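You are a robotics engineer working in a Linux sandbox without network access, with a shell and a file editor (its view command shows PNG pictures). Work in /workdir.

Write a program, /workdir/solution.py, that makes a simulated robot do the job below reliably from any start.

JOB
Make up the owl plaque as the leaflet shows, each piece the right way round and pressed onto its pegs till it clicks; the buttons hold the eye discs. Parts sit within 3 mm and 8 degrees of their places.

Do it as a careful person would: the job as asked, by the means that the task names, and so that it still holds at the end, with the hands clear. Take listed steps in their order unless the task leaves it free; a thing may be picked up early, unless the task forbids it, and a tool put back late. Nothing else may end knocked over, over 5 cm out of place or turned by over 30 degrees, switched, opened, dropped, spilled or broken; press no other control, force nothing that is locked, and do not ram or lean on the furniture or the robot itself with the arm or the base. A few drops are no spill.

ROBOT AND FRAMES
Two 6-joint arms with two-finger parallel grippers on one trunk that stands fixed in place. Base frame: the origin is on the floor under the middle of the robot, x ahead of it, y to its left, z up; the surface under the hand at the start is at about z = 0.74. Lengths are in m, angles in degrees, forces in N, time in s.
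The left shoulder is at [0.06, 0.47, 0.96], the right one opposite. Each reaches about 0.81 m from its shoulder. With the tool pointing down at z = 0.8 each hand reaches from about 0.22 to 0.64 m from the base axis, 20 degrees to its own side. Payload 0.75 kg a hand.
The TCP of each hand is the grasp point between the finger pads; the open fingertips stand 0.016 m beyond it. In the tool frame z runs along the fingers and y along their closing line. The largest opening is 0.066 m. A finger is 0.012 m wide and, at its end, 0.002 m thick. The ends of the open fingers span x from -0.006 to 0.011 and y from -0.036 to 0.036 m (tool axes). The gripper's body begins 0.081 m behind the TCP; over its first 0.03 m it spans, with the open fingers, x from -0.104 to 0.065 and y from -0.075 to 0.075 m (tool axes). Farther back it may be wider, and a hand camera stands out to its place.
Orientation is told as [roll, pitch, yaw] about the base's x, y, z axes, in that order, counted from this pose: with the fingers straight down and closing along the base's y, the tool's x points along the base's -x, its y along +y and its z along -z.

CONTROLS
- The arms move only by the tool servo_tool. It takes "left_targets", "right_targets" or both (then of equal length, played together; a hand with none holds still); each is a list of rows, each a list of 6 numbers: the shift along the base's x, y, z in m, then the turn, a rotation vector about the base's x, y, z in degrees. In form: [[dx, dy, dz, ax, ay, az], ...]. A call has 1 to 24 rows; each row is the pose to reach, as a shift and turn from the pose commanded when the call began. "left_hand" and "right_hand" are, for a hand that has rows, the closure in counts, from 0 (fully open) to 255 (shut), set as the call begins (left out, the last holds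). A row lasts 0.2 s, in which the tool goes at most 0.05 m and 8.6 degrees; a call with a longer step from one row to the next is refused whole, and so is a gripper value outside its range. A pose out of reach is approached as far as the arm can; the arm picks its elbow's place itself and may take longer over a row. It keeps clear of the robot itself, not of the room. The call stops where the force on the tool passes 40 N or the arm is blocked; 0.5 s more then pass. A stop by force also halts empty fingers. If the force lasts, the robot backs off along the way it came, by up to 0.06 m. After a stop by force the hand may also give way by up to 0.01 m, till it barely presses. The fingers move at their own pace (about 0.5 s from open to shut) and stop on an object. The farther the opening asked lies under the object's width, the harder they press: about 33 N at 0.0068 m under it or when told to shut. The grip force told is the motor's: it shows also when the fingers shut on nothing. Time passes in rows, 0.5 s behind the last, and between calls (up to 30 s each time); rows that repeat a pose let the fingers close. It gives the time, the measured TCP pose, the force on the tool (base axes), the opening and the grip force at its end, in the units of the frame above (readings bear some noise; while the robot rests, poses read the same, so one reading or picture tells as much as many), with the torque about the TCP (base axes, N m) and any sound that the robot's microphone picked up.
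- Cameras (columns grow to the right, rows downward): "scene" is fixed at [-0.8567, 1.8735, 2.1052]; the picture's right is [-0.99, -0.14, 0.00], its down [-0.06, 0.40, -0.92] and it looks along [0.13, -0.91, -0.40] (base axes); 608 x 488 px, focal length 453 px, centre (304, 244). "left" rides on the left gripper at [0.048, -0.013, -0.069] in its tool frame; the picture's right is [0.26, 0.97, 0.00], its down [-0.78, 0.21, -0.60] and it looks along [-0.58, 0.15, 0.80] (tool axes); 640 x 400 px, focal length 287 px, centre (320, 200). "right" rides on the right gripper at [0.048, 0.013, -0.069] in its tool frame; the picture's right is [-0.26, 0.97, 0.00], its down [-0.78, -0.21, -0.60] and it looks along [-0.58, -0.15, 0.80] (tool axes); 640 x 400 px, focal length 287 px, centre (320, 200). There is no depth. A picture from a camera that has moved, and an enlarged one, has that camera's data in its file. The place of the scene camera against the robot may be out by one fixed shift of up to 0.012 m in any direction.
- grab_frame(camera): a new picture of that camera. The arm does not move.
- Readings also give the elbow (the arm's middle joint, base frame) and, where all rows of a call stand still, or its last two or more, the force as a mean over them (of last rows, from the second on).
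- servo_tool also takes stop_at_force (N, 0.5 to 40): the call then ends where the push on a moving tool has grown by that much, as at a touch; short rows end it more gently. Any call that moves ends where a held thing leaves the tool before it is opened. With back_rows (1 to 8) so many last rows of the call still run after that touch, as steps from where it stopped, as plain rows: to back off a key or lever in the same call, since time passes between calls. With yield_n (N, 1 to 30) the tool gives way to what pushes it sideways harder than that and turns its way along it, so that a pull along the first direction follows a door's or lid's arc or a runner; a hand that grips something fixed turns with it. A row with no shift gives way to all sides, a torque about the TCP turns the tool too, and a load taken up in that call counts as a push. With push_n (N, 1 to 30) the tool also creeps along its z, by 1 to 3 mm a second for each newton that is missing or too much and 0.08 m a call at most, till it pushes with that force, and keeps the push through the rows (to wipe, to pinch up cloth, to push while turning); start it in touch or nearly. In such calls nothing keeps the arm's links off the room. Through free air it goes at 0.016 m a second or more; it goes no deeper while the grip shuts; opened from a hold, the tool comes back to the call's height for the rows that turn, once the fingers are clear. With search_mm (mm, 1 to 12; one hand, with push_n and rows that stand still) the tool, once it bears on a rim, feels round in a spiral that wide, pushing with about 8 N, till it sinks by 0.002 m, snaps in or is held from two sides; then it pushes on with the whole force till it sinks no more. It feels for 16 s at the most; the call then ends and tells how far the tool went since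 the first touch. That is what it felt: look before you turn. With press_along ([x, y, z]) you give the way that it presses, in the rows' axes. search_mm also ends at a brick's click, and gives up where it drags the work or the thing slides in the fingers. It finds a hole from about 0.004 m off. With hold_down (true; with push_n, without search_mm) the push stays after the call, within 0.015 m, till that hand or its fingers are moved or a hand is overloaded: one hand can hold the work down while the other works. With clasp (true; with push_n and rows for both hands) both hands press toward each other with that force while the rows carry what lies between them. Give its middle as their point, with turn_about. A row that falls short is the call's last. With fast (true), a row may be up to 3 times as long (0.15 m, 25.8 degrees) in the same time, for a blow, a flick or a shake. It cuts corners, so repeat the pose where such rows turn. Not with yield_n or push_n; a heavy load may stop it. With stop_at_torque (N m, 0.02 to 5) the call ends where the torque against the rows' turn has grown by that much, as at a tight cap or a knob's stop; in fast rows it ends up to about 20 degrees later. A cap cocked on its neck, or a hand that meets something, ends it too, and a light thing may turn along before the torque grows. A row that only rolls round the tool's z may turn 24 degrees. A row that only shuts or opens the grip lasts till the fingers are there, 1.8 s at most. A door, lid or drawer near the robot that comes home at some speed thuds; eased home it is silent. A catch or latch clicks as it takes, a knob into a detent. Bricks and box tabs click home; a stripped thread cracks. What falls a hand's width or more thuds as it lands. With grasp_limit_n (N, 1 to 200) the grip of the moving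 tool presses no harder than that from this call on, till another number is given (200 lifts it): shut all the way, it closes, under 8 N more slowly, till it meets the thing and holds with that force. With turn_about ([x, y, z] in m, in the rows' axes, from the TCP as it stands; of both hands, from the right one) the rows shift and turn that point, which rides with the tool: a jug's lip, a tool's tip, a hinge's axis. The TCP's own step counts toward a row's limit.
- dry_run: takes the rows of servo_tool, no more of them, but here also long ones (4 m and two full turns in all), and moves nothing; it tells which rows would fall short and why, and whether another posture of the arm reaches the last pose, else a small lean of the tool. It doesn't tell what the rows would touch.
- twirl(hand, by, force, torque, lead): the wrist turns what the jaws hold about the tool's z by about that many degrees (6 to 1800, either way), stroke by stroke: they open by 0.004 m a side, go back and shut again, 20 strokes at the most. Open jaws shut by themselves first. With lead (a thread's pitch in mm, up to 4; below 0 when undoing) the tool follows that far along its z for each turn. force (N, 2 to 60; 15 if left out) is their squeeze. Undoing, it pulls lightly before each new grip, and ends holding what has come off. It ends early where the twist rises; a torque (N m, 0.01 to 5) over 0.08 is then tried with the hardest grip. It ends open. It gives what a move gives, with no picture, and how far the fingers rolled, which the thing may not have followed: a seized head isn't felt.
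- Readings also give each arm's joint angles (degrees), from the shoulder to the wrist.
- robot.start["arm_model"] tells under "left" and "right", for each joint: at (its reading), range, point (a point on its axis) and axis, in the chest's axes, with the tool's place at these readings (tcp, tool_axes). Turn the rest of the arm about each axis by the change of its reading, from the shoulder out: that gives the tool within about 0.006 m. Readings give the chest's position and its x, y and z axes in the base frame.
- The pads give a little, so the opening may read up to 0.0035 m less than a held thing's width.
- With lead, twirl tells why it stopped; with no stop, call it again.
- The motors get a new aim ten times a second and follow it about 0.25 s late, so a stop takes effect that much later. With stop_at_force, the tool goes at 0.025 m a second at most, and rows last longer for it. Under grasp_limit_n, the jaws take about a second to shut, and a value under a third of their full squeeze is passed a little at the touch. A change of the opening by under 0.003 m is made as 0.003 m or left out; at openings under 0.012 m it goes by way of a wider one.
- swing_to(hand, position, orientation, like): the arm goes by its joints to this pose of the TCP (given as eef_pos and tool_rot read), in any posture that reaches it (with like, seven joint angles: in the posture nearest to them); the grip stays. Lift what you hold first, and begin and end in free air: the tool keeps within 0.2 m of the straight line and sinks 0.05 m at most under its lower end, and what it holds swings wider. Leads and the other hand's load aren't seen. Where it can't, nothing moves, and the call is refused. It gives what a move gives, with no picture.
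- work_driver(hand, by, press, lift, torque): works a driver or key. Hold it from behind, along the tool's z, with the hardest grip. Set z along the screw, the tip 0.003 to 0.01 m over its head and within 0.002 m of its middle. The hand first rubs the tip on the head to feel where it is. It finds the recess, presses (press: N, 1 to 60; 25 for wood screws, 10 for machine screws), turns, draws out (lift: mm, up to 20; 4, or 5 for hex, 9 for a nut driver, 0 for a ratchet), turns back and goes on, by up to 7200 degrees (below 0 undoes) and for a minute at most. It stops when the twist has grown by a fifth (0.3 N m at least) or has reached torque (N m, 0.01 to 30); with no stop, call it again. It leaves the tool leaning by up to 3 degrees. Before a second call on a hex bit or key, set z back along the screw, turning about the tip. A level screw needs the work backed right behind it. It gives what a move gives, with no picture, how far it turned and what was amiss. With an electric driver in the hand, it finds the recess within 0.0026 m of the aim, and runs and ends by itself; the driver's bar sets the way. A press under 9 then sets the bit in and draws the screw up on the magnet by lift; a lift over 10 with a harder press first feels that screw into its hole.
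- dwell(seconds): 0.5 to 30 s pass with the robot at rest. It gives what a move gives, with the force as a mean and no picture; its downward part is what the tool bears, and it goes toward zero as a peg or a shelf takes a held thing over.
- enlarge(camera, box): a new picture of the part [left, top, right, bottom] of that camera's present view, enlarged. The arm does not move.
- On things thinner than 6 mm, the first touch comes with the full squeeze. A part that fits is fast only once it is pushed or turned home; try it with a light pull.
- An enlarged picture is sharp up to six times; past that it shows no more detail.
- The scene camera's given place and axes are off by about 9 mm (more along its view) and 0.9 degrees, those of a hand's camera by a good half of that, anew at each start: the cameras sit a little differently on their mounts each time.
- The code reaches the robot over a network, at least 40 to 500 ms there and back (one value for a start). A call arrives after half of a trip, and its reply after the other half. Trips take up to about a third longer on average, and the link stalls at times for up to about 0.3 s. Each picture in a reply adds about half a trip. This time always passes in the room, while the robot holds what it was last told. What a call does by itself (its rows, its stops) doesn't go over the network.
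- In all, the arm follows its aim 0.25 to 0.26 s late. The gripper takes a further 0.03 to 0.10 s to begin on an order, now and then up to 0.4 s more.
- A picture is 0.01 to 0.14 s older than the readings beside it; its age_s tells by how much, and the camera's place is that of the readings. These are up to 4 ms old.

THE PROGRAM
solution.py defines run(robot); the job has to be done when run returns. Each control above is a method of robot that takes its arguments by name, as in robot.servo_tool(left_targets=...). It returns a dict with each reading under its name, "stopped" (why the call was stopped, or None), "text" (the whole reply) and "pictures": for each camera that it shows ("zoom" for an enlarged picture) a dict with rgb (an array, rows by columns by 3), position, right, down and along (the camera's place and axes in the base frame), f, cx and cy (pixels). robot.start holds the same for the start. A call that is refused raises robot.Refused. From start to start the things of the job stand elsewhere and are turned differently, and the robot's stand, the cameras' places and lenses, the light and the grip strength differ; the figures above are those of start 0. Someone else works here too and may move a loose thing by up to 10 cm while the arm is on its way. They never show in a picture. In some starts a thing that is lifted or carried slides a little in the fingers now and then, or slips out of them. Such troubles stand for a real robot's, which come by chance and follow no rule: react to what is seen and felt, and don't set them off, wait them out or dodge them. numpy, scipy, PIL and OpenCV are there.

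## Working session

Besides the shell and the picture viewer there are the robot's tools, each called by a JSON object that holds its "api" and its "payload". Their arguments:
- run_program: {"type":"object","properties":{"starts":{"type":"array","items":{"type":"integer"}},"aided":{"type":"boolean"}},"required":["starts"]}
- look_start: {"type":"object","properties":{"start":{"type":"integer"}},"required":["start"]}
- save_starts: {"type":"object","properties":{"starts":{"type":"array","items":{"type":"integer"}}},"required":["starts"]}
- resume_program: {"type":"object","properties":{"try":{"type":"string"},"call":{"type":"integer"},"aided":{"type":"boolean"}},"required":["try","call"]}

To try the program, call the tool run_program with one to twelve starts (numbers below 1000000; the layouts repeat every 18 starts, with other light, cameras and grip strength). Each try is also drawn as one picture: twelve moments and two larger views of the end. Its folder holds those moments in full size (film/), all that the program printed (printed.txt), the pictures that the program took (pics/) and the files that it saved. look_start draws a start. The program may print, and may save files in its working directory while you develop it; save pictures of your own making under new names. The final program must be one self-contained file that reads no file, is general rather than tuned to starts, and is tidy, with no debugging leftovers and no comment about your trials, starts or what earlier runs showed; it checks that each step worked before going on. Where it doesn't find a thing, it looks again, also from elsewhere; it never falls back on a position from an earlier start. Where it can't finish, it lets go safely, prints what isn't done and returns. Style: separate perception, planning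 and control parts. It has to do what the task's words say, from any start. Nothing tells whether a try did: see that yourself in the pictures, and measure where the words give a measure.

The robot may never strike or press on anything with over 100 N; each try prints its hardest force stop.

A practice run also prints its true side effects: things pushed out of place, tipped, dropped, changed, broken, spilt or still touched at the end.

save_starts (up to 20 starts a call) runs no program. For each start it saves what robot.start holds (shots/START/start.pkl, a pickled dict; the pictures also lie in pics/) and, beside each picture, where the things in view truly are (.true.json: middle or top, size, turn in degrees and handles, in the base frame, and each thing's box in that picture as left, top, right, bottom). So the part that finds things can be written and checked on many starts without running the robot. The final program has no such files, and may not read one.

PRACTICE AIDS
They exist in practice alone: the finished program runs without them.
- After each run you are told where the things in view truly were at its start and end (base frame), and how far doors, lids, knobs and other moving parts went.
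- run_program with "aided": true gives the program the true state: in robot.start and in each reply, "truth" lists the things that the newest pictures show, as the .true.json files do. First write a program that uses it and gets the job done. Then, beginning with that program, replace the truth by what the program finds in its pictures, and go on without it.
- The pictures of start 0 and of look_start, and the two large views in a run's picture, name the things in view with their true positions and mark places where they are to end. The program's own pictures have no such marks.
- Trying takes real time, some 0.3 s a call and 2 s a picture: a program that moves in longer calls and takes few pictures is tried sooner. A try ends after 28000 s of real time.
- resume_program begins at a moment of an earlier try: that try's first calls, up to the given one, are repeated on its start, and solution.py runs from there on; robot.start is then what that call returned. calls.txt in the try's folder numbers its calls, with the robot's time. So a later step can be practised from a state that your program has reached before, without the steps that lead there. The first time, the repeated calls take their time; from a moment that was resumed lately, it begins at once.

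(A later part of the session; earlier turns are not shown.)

View /tmp/v/sheet0.png

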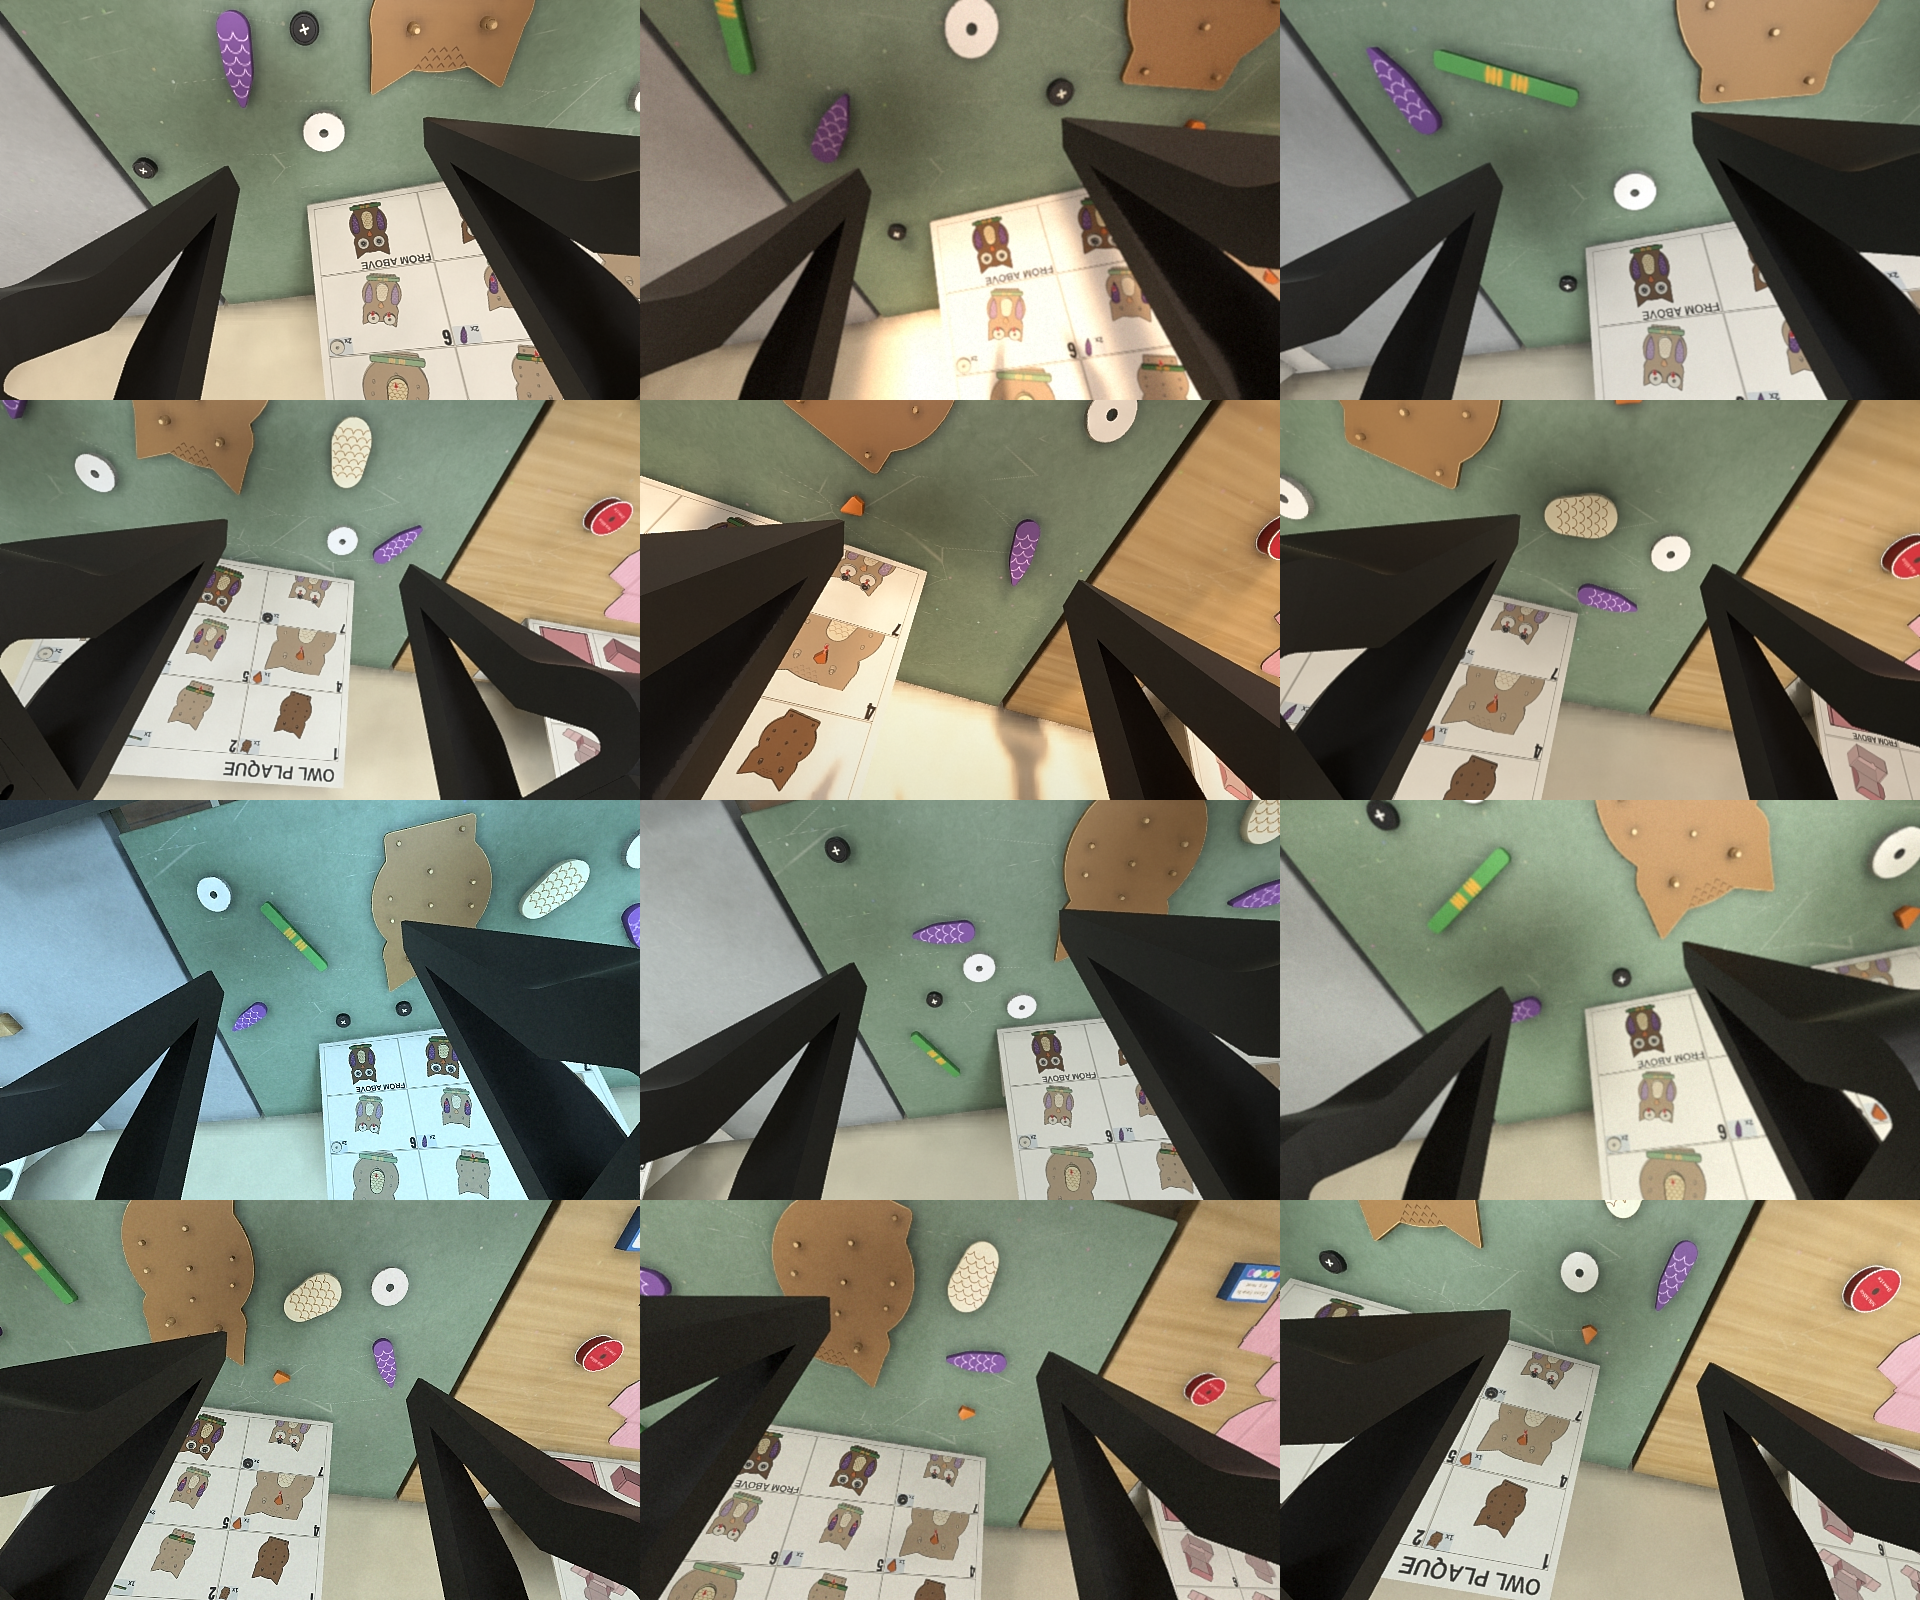

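View /tmp/v/sheet1.png

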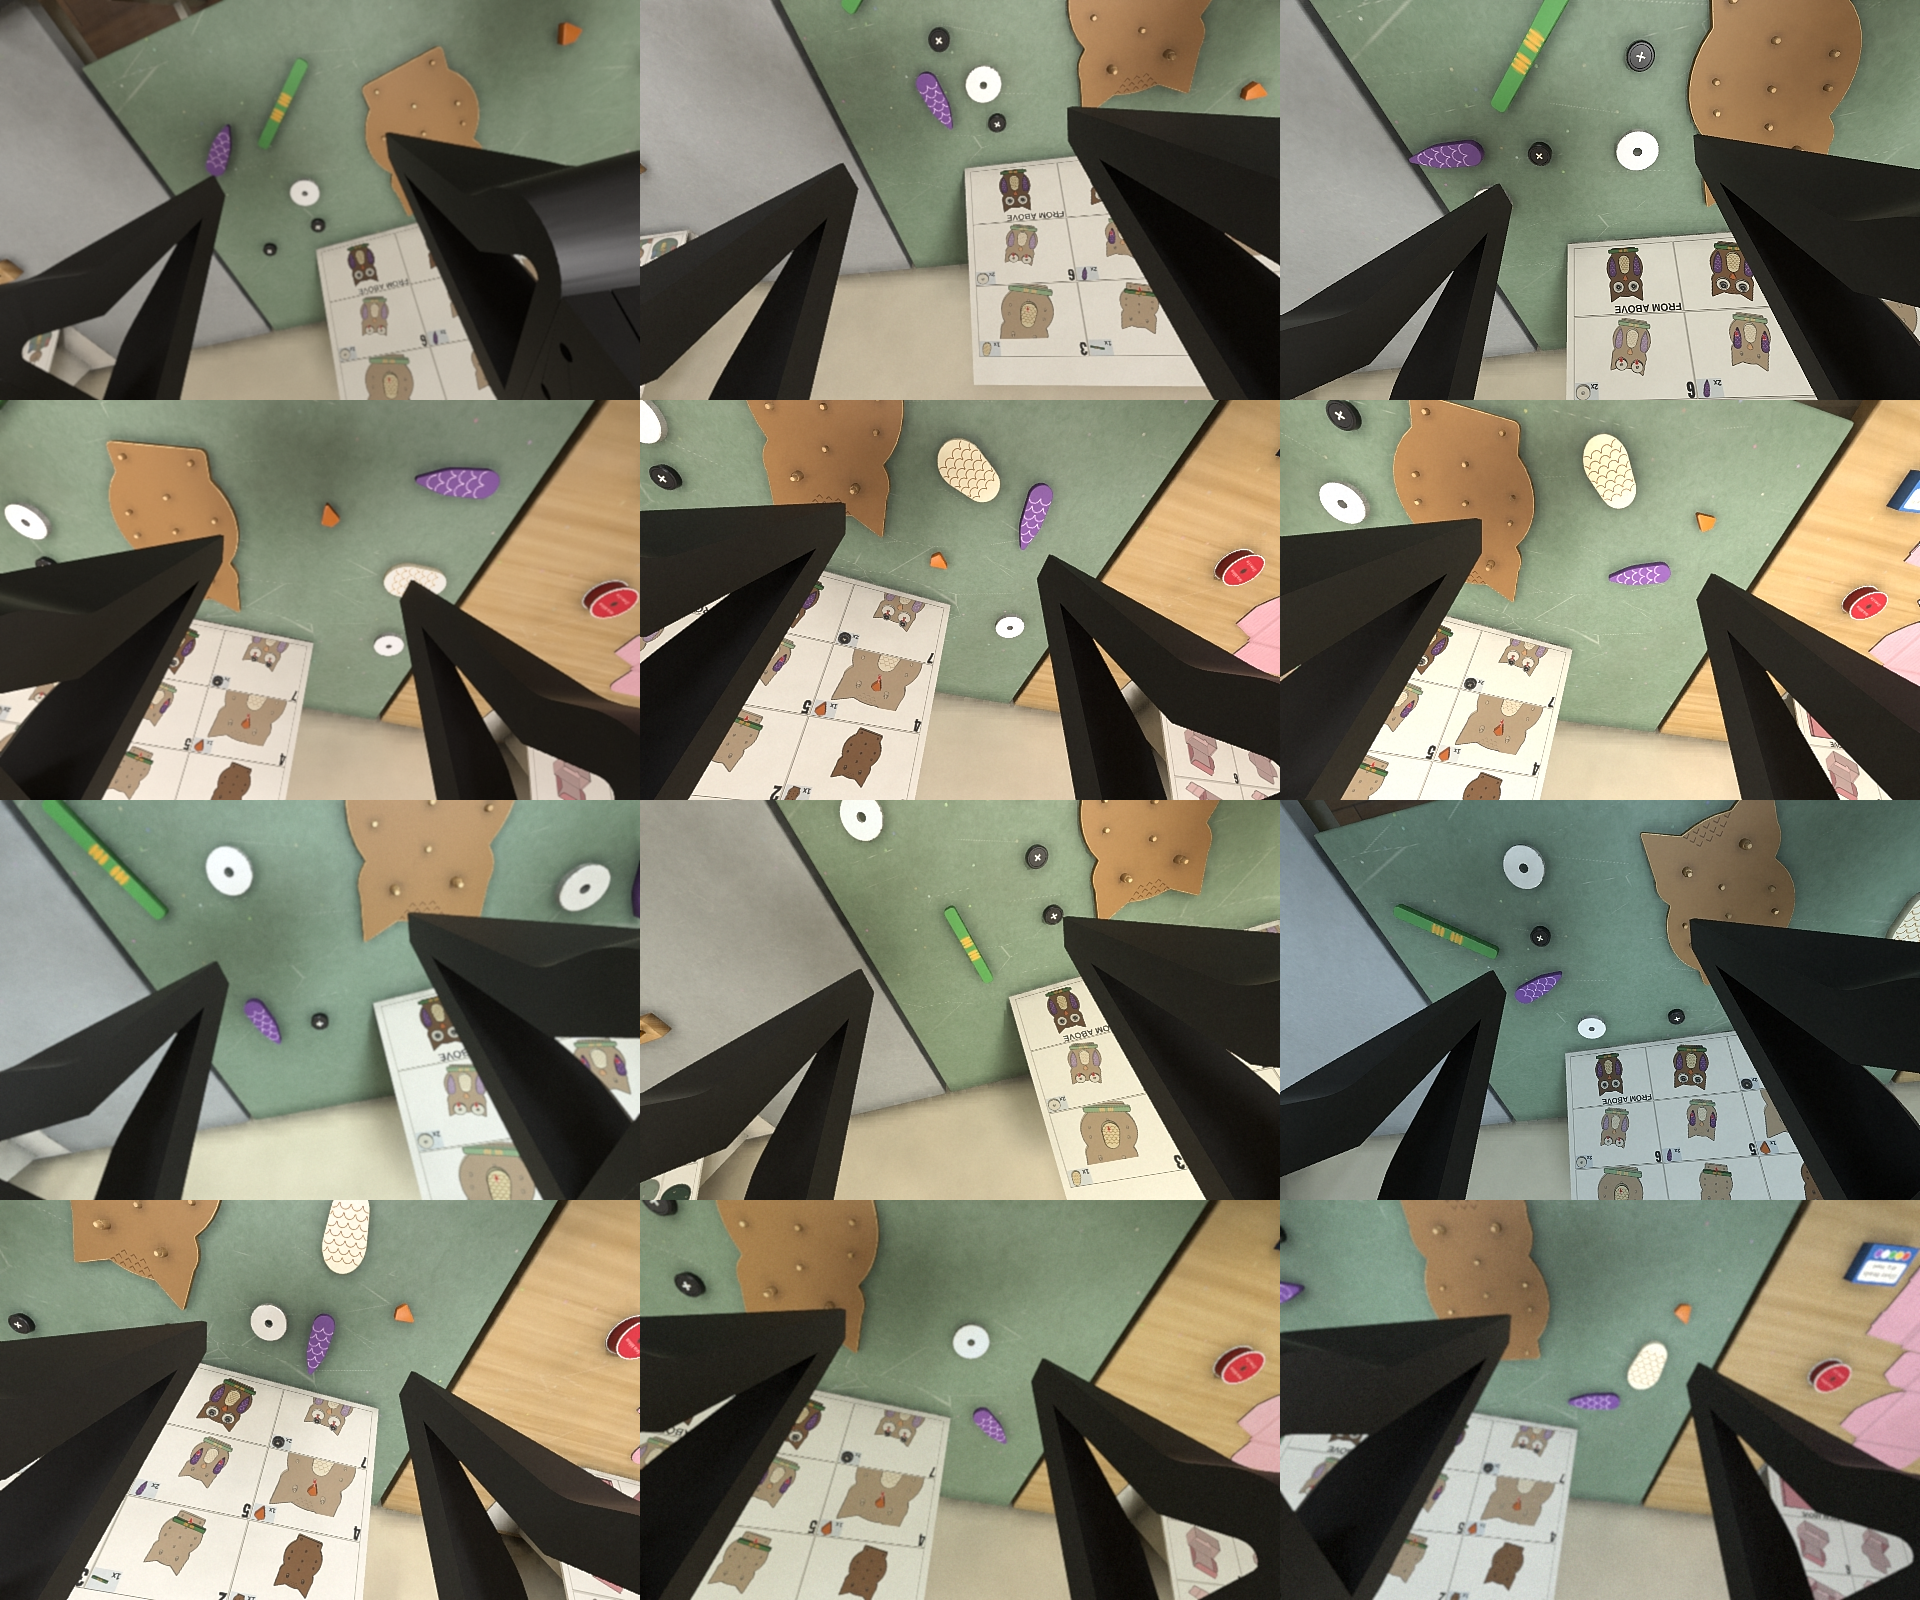

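View /tmp/v/sheet2.png

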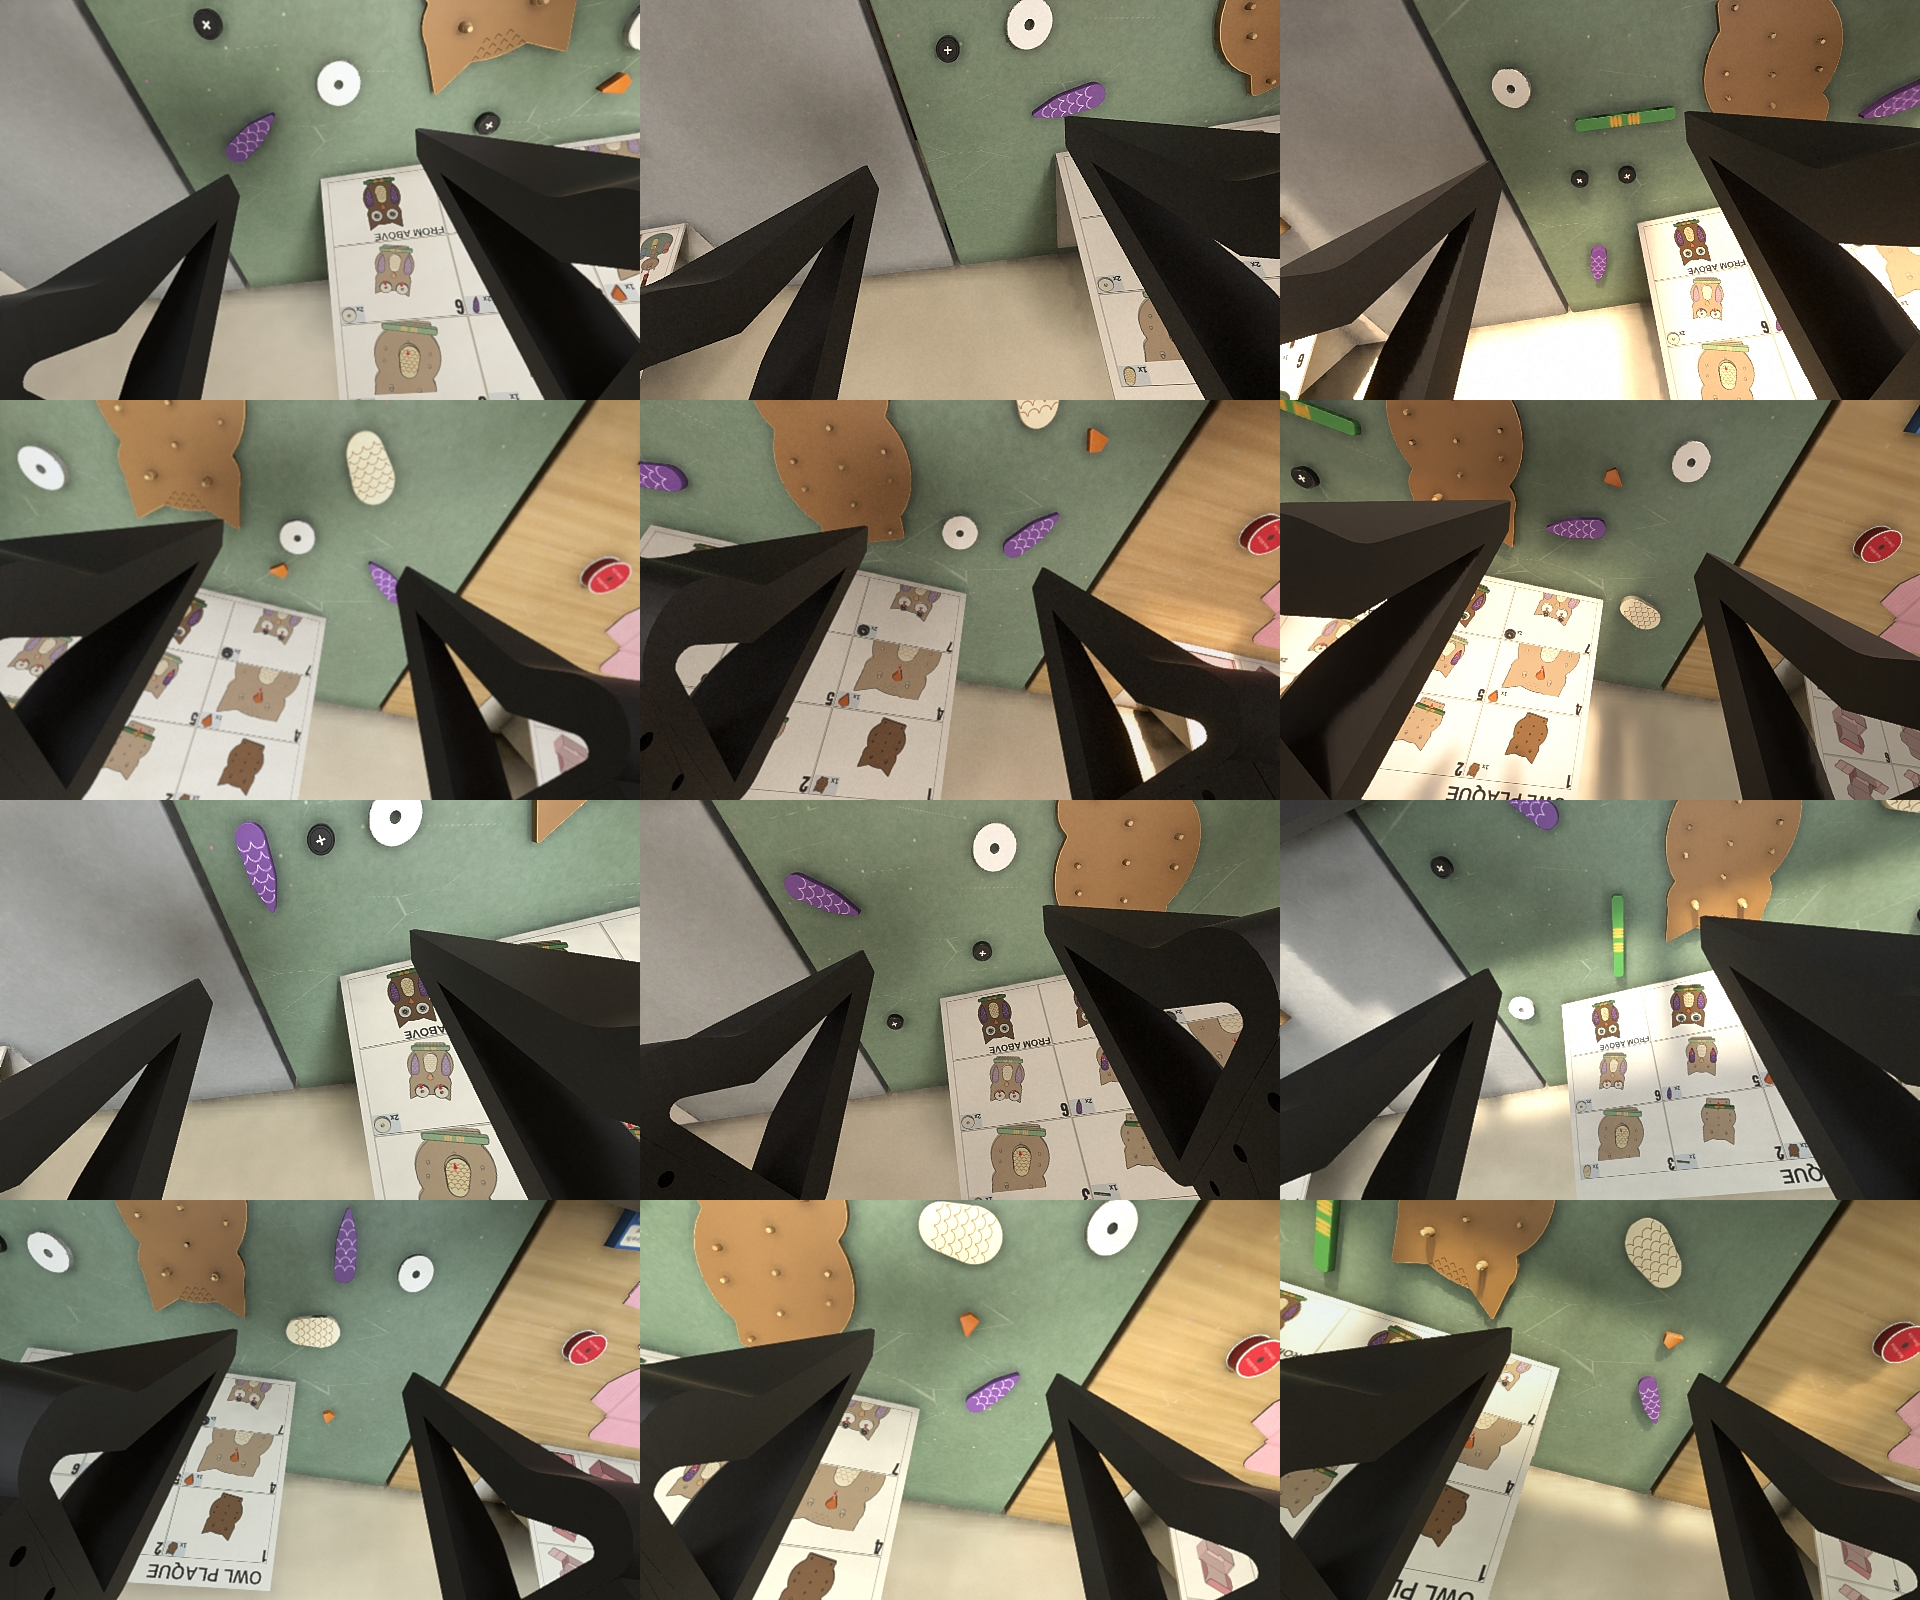

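```bash
cd /workdir && mkdir -p dev && cat > dev/explib.py <<'E'
import numpy as np, pickle, time
from scipy.spatial.transform import Rotation as Rot
R0=np.diag([-1.,1,-1])
def rpy2R(r): return Rot.from_euler('xyz',r,degrees=True).as_matrix()@R0
def R2rpy(R): return Rot.from_matrix(R@R0.T).as_euler('xyz',degrees=True)
LOG=[]
class X:
    def __init__(s,robot):
        s.r=robot; s.last=robot.start
        s.cmd={h:(np.array(robot.start[h+'_eef_pos']),rpy2R(robot.start[h+'_tool_rot'])) for h in('left','right')}
    def call(s,name,tag='',**k):
        t=time.time()
        o=getattr(s.r,name)(**k)
        LOG.append((name,tag,k,o,{h:(p.copy(),R.copy()) for h,(p,R) in s.cmd.items()}))
        if 'left_eef_pos' in o or 'right_eef_pos' in o: s.last=o
        return o
    def move(s,h,p,rpy=None,grip=None,step=0.04,hold=0,tag='',**k):
        p0,Ra=s.cmd[h]; p=np.array(p,float)
        Rb=Ra if rpy is None else rpy2R(rpy)
        rv=Rot.from_matrix(Rb@Ra.T).as_rotvec(degrees=True)
        n=max(1,int(np.ceil(max(np.linalg.norm(p-p0)/step,np.linalg.norm(rv)/8))))
        rows=[list(map(float,np.r_[(p-p0)*i/n,rv*i/n])) for i in range(1,n+1)]
        rows+=[rows[-1]]*hold
        a={h+'_targets':rows}
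        if grip is not None: a[h+'_hand']=grip
        s.cmd[h]=(p,Rb)
        o=s.call('servo_tool',tag,**a,**k)
        print(tag,'cmd',np.round(p,4),np.round(R2rpy(Rb),1),'->',o[h+'_eef_pos'],o[h+'_tool_rot'],'F',o[h+'_contact_force'],'w',o[h+'_gripper_width'],o['stopped'],list(o['pictures']))
        return o
    def save(s):
        pickle.dump(LOG,open('log.pkl','wb'))
E
cat > dev/e1.py <<'E'
def run(robot):
    x=X(robot)
    o=x.move('left',[0.30,0.30,1.0],[0,0,0])
    print(o['text']); print(o.keys())
    o=x.move('right',[0.36,0.03,1.08],[0,-25,20],hold=2)
    print(o['text'])
    o=x.call('grab_frame',camera='right'); print(o['text']); print(o.keys())
    o=x.move('right',[0.42,0.03,1.06],[0,-55,0],hold=2)
    o=x.call('grab_frame',camera='right')
    o=x.call('enlarge',camera='right',box=[160,0,480,200]); print(o['text']); print({k:v for k,v in o['pictures']['zoom'].items() if k!='rgb'}, o['pictures']['zoom']['rgb'].shape)
    o=x.move('right',[0.42,0.03,1.06],[0,-75,0],hold=2)
    o=x.call('grab_frame',camera='right')
    o=x.call('enlarge',camera='right',box=[160,0,480,200])
    o=x.move('right',[0.36,0.03,1.0],[0,-20,0],hold=2)
    o=x.move('right',[0.33,0.02,0.90],[0,-15,0],hold=2)
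    o=x.call('grab_frame',camera='right')
    o=x.call('enlarge',camera='right',box=[160,0,480,200])
    o=x.call('enlarge',camera='scene',box=[100,290,200,370])
    print(o.get('truth'))
    x.save()
E
cat dev/explib.py dev/e1.py > solution.py
```

```text
(no output)
```

{"api": "run_program", "payload": {"starts": [0], "aided": true}}

```text
start 0: the program ran to its end; ended at 14 s after 14 calls; force stops 0; side effects: none; picture: runs/003_start0/film.png
truly, at the start (base frame, m): owl back board middle [0.296, 0.022, 0.753], turned -99.0 degrees; eye disc middle [0.454, 0.223, 0.745], turned -84.0 degrees; eye disc middle [0.427, -0.113, 0.745], turned 11.0 degrees; owl belly middle [0.337, 0.201, 0.745], turned -84.0 degrees; owl wing middle [0.443, 0.307, 0.745], turned -127.0 degrees; owl wing middle [0.34, -0.178, 0.745], turned 76.0 degrees; eye button middle [0.428, -0.336, 0.745], turned -80.0 degrees; eye button middle [0.326, -0.109, 0.745], turned 138.0 degrees; owl leaflet middle [0.622, 0.053, 0.873], turned -89.0 degrees
truly, at the end (base frame, m): owl back board middle [0.296, 0.022, 0.753], turned -99.0 degrees; eye disc middle [0.454, 0.223, 0.745], turned -84.0 degrees; eye disc middle [0.427, -0.113, 0.745], turned 11.0 degrees; owl perch middle [0.246, -0.194, 0.745], turned -82.0 degrees; owl belly middle [0.337, 0.201, 0.745], turned -84.0 degrees; owl wing middle [0.443, 0.307, 0.745], turned -127.0 degrees; owl wing middle [0.34, -0.178, 0.745], turned 76.0 degrees; eye button middle [0.428, -0.336, 0.745], turned -80.0 degrees; eye button middle [0.326, -0.109, 0.745], turned 138.0 degrees; owl leaflet middle [0.622, 0.053, 0.873], turned -89.0 degrees; ribbon reel middle [0.338, 0.585, 0.749], turned -110.0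 degrees; pink mailer right inner wall middle [0.215, 0.626, 0.741], turned to 0.0 degrees (shut 90.0, open 0.0)
truly, parts that move: pink mailer right inner wall turns from 90 (shut) to 0 (open) degrees: 0 at the start, 0 to 0 on the way, 0 at the end
, 0.03, 1.0618] [0.2, -55.0, 0.6] F [0.4, 0.0, 3.3] w 0.066 None []
2.00 times; it has an f, cx and cy of its own
{'position': array([0.3362, 0.0414, 1.0622]), 'right': array([0.1334, 0.9681, 0.212 ]), 'down': array([-0.0408, -0.2083,  0.9772]), 'along': array([ 0.9903, -0.139 ,  0.0117]), 'f': 573.8, 'cx': 320.0, 'cy': 400.0, 'age_s': 0.025} (400, 640, 3)
 cmd [0.42 0.03 1.06] [  0. -75.   0.] -> [0.4223, 0.0327, 1.0441] [-7.4, -74.4, 7.9] F [4.2, 12.8, 0.3] w 0.066 None []
 cmd [0.36 0.03 1.  ] [  0. -20.   0.] -> [0.3596, 0.0307, 1.0001] [0.2, -20.3, 0.4] F [-6.7, -14.0, -4.1] w 0.066 None []
 cmd [0.33 0.02 0.9 ] [  0. -15.   0.] -> [0.3305, 0.0171, 0.8863] [-1.4, -14.7, 0.4] F [6.1, 13.5, -2.0] w 0.066 None []
[{'name': 'owl back board', 'centre': [0.296, 0.022, 0.753], 'size': [0.152, 0.223, 0.026], 'yaw': -99.0, 'tilt': 0, 'foot_top_z': [0.74, 0.766]}, {'name': 'eye disc', 'centre': [0.454, 0.223, 0.745], 'size': [0.046, 0.045, 0.01], 'yaw': -84.0, 'tilt': 0, 'foot_top_z': [0.74, 0.75]}, {'name': 'eye disc', 'centre': [0.427, -0.113, 0.745], 'size': [0.046, 0.045, 0.01], 'yaw': 11.0, 'tilt': 0, 'foot_top_z': [0.74, 0.75]}, {'name': 'owl perch', 'centre': [0.246, -0.194, 0.745], 'size': [0.13, 0.016, 0.011], 'yaw': -82.0, 'tilt': 0, 'foot_top_z': [0.74, 0.751]}, {'name': 'owl belly', 'centre': [0.337, 0.201, 0.745], 'size': [0.048, 0.08, 0.011], 'yaw': -84.0, 'tilt': 0, 'foot_top_z': [0.74, 0.751]}, {'name': 'owl wing', 'centre': [0.443, 0.307, 0.745], 'size': [0.028, 0.084, 0.011], 'yaw': -127.0, 'tilt': 0, 'foot_top_z':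 [0.74, 0.751]}, {'name': 'owl wing', 'centre': [0.34, -0.178, 0.745], 'size': [0.028, 0.084, 0.011], 'yaw': 76.0, 'tilt': 0, 'foot_top_z': [0.74, 0.751]}, {'name': 'eye button', 'centre': [0.428, -0.336, 0.745], 'size': [0.026, 0.026, 0.01], 'yaw': -80.0, 'tilt': 0, 'foot_top_z': [0.74, 0.75]}, {'name': 'eye button', 'centre': [0.326, -0.109, 0.745], 'size': [0.026, 0.026, 0.01], 'yaw': 138.0, 'tilt': 0, 'foot_top_z': [0.74, 0.75]}, {'name': 'owl leaflet', 'centre': [0.622, 0.053, 0.873], 'size': [0.42, 0.193, 0.265], 'yaw': -89.0, 'tilt': 0, 'foot_top_z': [0.74, 1.005]}, {'name': 'ribbon reel', 'centre': [0.338, 0.585, 0.749], 'size': [0.05, 0.05, 0.018], 'yaw': -110.0, 'tilt': 0, 'foot_top_z': [0.74, 0.758]}, {'name': 'pink mailer right inner wall', 'centre': [0.215, 0.626, 0.741], 'handles': [[0.215, 0.603, 0.741]], 'moves': 'turns', 'axis': [-1.0, 0.0, 0.0], 'pivot': [0.215, 0.657, 0.741], 'now': 0.0, 'shut_open': [90.0, 0.0]}]
```

```bash
cd /workdir/runs/003_start0 && ls -R . && cat calls.txt && head -c 3500 printed.txt
```

```text
.:
calls.txt
film
film.png
log.pkl
pics
printed.txt
solution.py

./film:
00_0s.png
01_0s.png
02_6s.png
03_6s.png
04_6s.png
05_6s.png
06_12s.png
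07_12s.png
08_12s.png
09_12s.png
10_14s.png
11_14s.png

./pics:
000_left.json
000_left.png
000_right.json
000_right.png
000_scene.json
000_scene.png
003_right.json
003_right.png
006_right.json
006_right.png
007_zoom.json
007_zoom.png
009_right.json
009_right.png
010_zoom.json
010_zoom.png
014_right.json
014_right.png
015_zoom.json
015_zoom.png
016_zoom.json
016_zoom.png
1 1.4 s servo_tool
2 3.6 s servo_tool
3 3.8 s grab_frame
4 6.0 s servo_tool
5 6.2 s grab_frame
6 6.5 s enlarge
7 8.4 s servo_tool
8 8.6 s grab_frame
9 8.9 s enlarge
10 11.5 s servo_tool
11 13.2 s servo_tool
12 13.4 s grab_frame
13 13.7 s enlarge
14 14.1 s enlarge
 cmd [0.3 0.3 1. ] [0. 0. 0.] -> [0.3011, 0.2997, 1.0025] [-0.1, 0.3, 0.1] F [5.7, -4.0, 1.3] w 0.066 None []
clock: 1.4
left_eef_pos: [0.3011, 0.2997, 1.0025]
left_tool_rot: [-0.1, 0.3, 0.1]
left_contact_force: [5.7, -4.0, 1.3]
left_torque: [0.14, 0.14, -0.02]
left_gripper_width: 0.066
left_gripper_force: 0.0
left_joint angles: [35.0, -10.8, 0.0, 113.0, 0.3, 78.0, 35.0]
left_elbow: [0.0619, 0.4691, 1.2661]
right_eef_pos: [0.3383, -0.0984, 0.9711]
right_tool_rot: [-0.6, 0.5, 0.2]
right_contact_force: [3.3, 3.8, 1.7]
right_torque: [-0.13, 0.12, -0.01]
right_gripper_width: 0.066
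right_gripper_force: 0.0
right_joint angles: [53.1, 22.6, 0.0, 75.7, 0.1, 82.5, 52.8]
right_elbow: [0.162, -0.3342, 1.2141]
left joints allow a turn about the tool's z of: [210.0, -140.0]
chest position: [0.0001, 0.0001, 0.96]
chest axes: [[1.0, 0.0, 0.0], [0.0, 1.0, 0.0], [0.0, 0.0, 1.0]]
dict_keys(['stopped', 'text', 'clock', 'left_eef_pos', 'left_tool_rot', 'left_contact_force', 'left_torque', 'left_gripper_width', 'left_gripper_force', 'left_joint angles', 'left_elbow', 'right_eef_pos', 'right_tool_rot', 'right_contact_force', 'right_torque', 'right_gripper_width', 'right_gripper_force', 'right_joint angles', 'right_elbow', "left joints allow a turn about the tool's z of", 'chest position', 'chest axes', 'truth', 'pictures'])
 cmd [0.36 0.03 1.08] [  0. -25.  20.] -> [0.3601, 0.032, 1.0794] [0.3, -24.6, 20.3] F [1.2, 3.4, 3.4] w 0.066 None []
clock: 3.6
left_eef_pos: [0.3002, 0.3002, 1.0021]
left_tool_rot: [-0.2, 0.3, 0.0]
left_contact_force: [4.9, -2.8, 1.8]
left_mean force: [5.21, -3.79, 1.37]
left_torque: [0.17, 0.18, -0.04]
left_gripper_width: 0.066
left_gripper_force: 0.0
left_joint angles: [35.0, -10.9, 0.0, 113.2, 0.4, 77.9, 34.9]
left_elbow: [0.0607, 0.4689, 1.266]
right_eef_pos: [0.3601, 0.032, 1.0794]
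right_tool_rot: [0.3, -24.6, 20.3]
right_contact_force: [1.2, 3.4, 3.4]
right_mean force: [-2.94, -5.89, -2.36]
right_torque: [-0.19, 0.12, -0.09]
right_gripper_width: 0.066
right_gripper_force: 0.0
right_joint angles: [64.7, 42.7, 0.0, 23.5, -16.8, 95.2, 40.1]
right_elbow: [0.166, -0.2459, 1.1398]
right joints allow a turn about the tool's z of: [130.0, -210.0]
chest position: [0.0001, 0.0001, 0.96]
chest axes: [[1.0, 0.0, 0.0], [0.0, 1.0, 0.0], [0.0, 0.0, 1.0]]
taken
dict_keys(['stopped', 'text', 'taken', 'truth', 'pictures'])
 cmd [0.42 0.03 1.06] [  0. -55.   0.] -> [0.42, 0.03, 1.0618] [0.2, -55.0, 0.6] F [0.4, 0.0, 3.3] w 0.066 None []
2.00 times; it has an f, cx and cy of its own
{'position': array([0.3362, 0.0414, 1.0622]), 'right': array([0.1334, 0.9681, 0.212 ]), 'down': array([-0.0408, -0.2083,  0.9772]), 'along': array([ 0.9903, -0.139 ,  0.0117]), 'f': 573.8, 'cx': 320.0, 'cy': 400.0, 'age_s': 0.025} (400, 640, 3)
 cmd [0.42 0.03 1.06] [  0. -75.   0.] -> [0.4223, 0.0327, 1.0441] [-7.4, -74.4, 7.9] F [4.2, 12.8, 0.3] w 0.066 None []
 cmd [0.36 0.03 1.  ] [  0. -20.   0.] -> [0.3596, 0.0307, 1.0001] [0.2, -20.3, 0.4] F [-6.7, -14.0, -4.1] w 0.066 None []
 cmd [0.33 0.02 0.9 ] [  0. -15.   0.] -> [0.3305, 0.0171, 0.8863] [-1.4, -14.7, 0.4] F [6.1, 13.5, -2.0] w 0.066 None []
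[{'name': 'owl back board', 'centre': [0.296, 0.022, 0.753], 'size': [0.152, 0.223, 0.026], 'yaw': -99.0, 'tilt': 0, 'foot_top_z': [0.74, 0.766]}, {'name': 'eye disc', 'centre': [0.454, 0.223, 0.745], 'size': [0.046, 0.045, 0.01], 'yaw': -84.0, 'tilt': 0, 'foot_top_z': [0.74, 0.75]}, {'name': 'eye disc', 'centre': [0.427, -0.113, 0.745], 'size': [0.046, 0.045, 0.01], 'yaw
```

View /workdir/runs/003_start0/film.png

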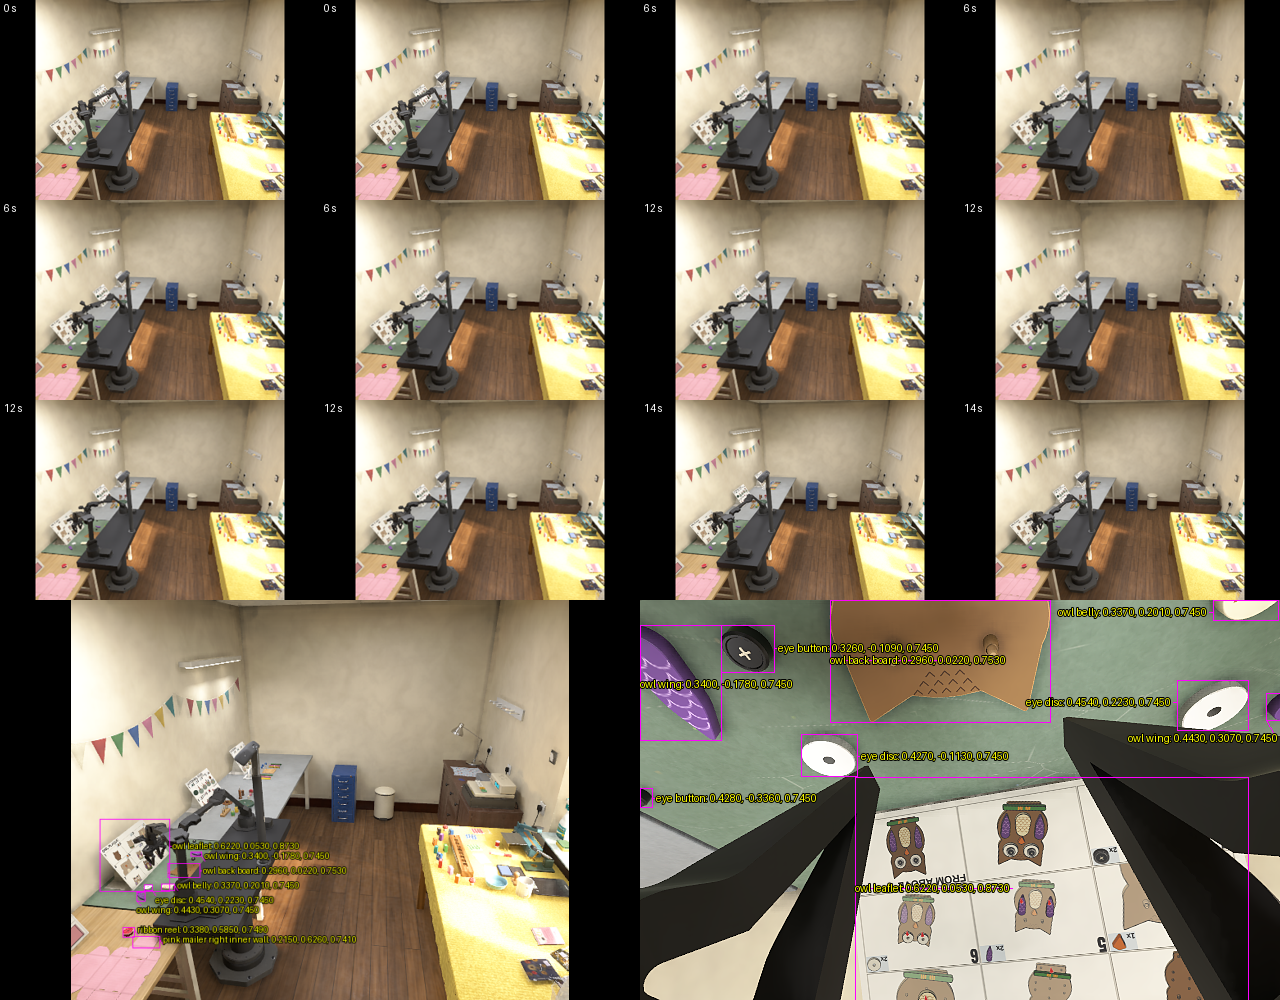

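```bash
cd /workdir/runs/003_start0/pics && python3 - <<'E'
from PIL import Image
im=Image.new('RGB',(1280,1200))
for i,n in enumerate(['003_right','006_right','007_zoom','009_right','015_zoom','016_zoom']):
    a=Image.open(n+'.png'); print(a.size)
    if i<5: a=a.rotate(180)
    im.paste(a,((i%2)*640,(i//2)*400))
im.save('/tmp/v/a.png')
E
```

```text
(640, 400)
(640, 400)
(640, 400)
(640, 400)
(640, 400)
(608, 488)
```

View /tmp/v/a.png

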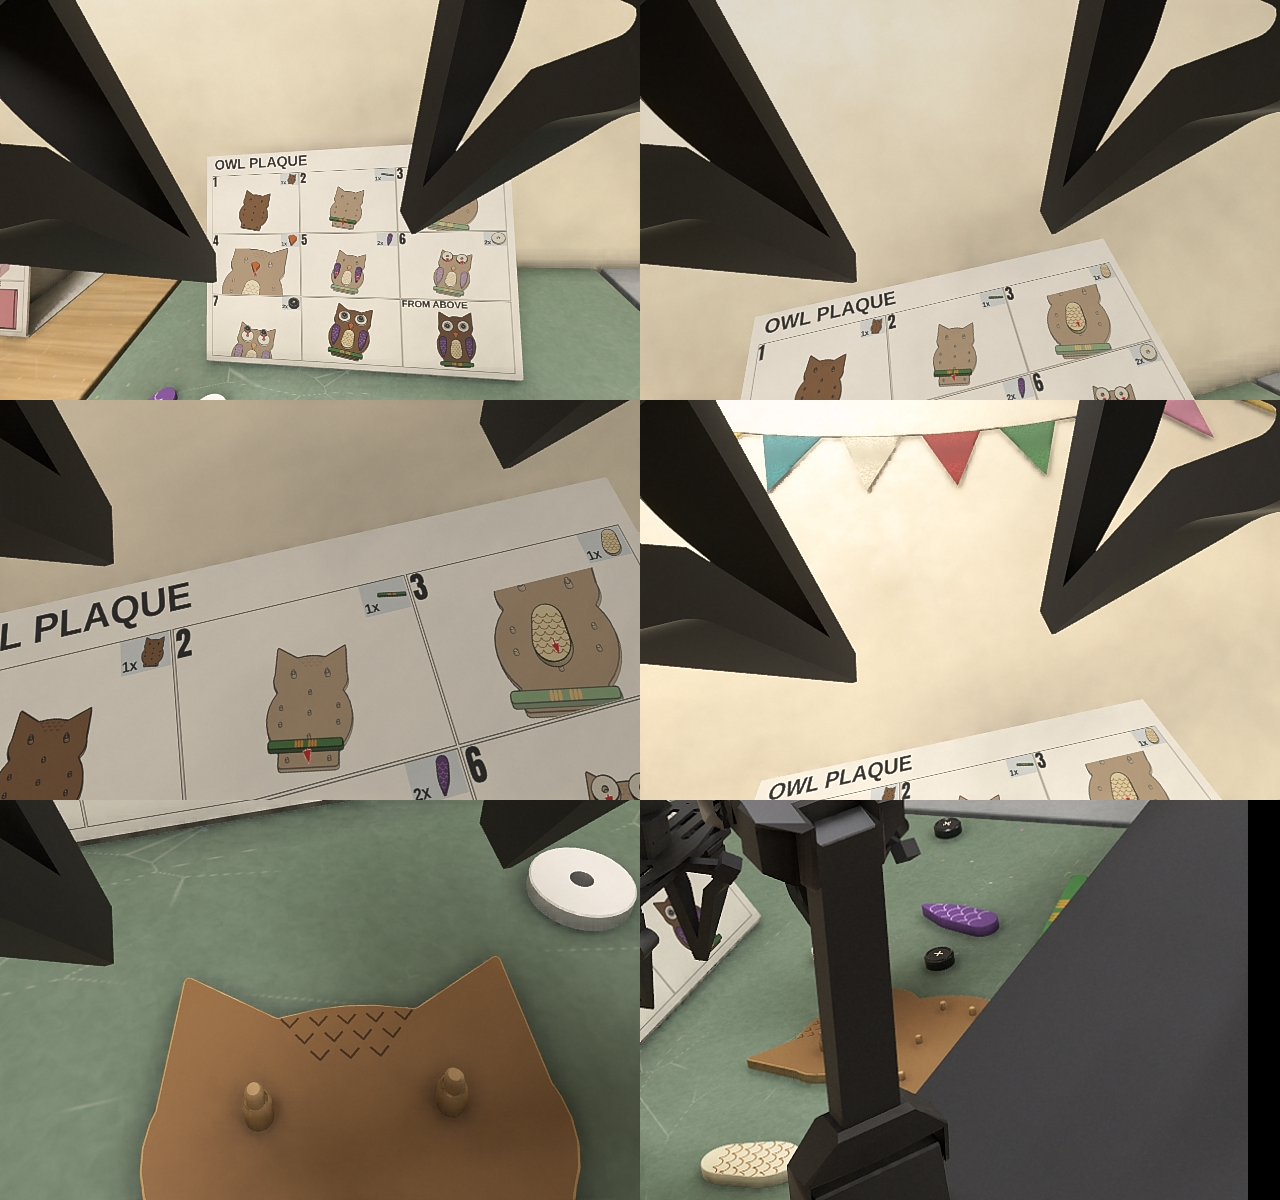

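```bash
cd /workdir && cat > dev/e2.py <<'E'
def proj(pic,P):
    d=np.array(P)-pic['position']; z=d@pic['along']
    return np.array([pic['cx']+pic['f']*(d@pic['right'])/z,pic['cy']+pic['f']*(d@pic['down'])/z])
def run(robot):
    x=X(robot)
    x.move('left',[0.30,0.35,1.05],[0,0,0])
    x.move('right',[0.36,0.03,1.08],[0,-25,20],hold=2)
    o=x.call('grab_frame',camera='right')
    # panels (upside down picture)
    for b in ([225,20,345,95],[120,20,240,95],[325,30,445,105],[225,95,345,170],[325,95,445,170],[120,95,240,170]):
        x.call('enlarge',camera='right',box=b)
    # board from above
    x.move('right',[0.30,0.0,1.05],[0,0,0],hold=2)
    x.move('right',[0.24,0.04,1.0],[0,25,0],hold=2)
    o=x.call('grab_frame','board',camera='right')
    print(proj(o['pictures']['right'],[0.296,0.022,0.75]))
    x.move('right',[0.36,0.02,0.98],[0,15,0],hold=2)
    o=x.call('grab_frame','board',camera='right')
    x.call('enlarge','board',camera='right',box=[150,0,470,200])
    x.move('right',[0.28,-0.18,0.92],[0,15,0],hold=2)
    o=x.call('grab_frame','parts',camera='right')
    x.call('enlarge','parts',camera='right',box=[150,0,470,200])
    x.move('left',[0.35,0.2,0.90],[0,15,0],hold=2)
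    o=x.call('grab_frame','parts',camera='left')
    x.call('enlarge','parts',camera='left',box=[150,0,470,200])
    x.save()
E
cat dev/explib.py dev/e2.py > solution.py
```

```text
(no output)
```

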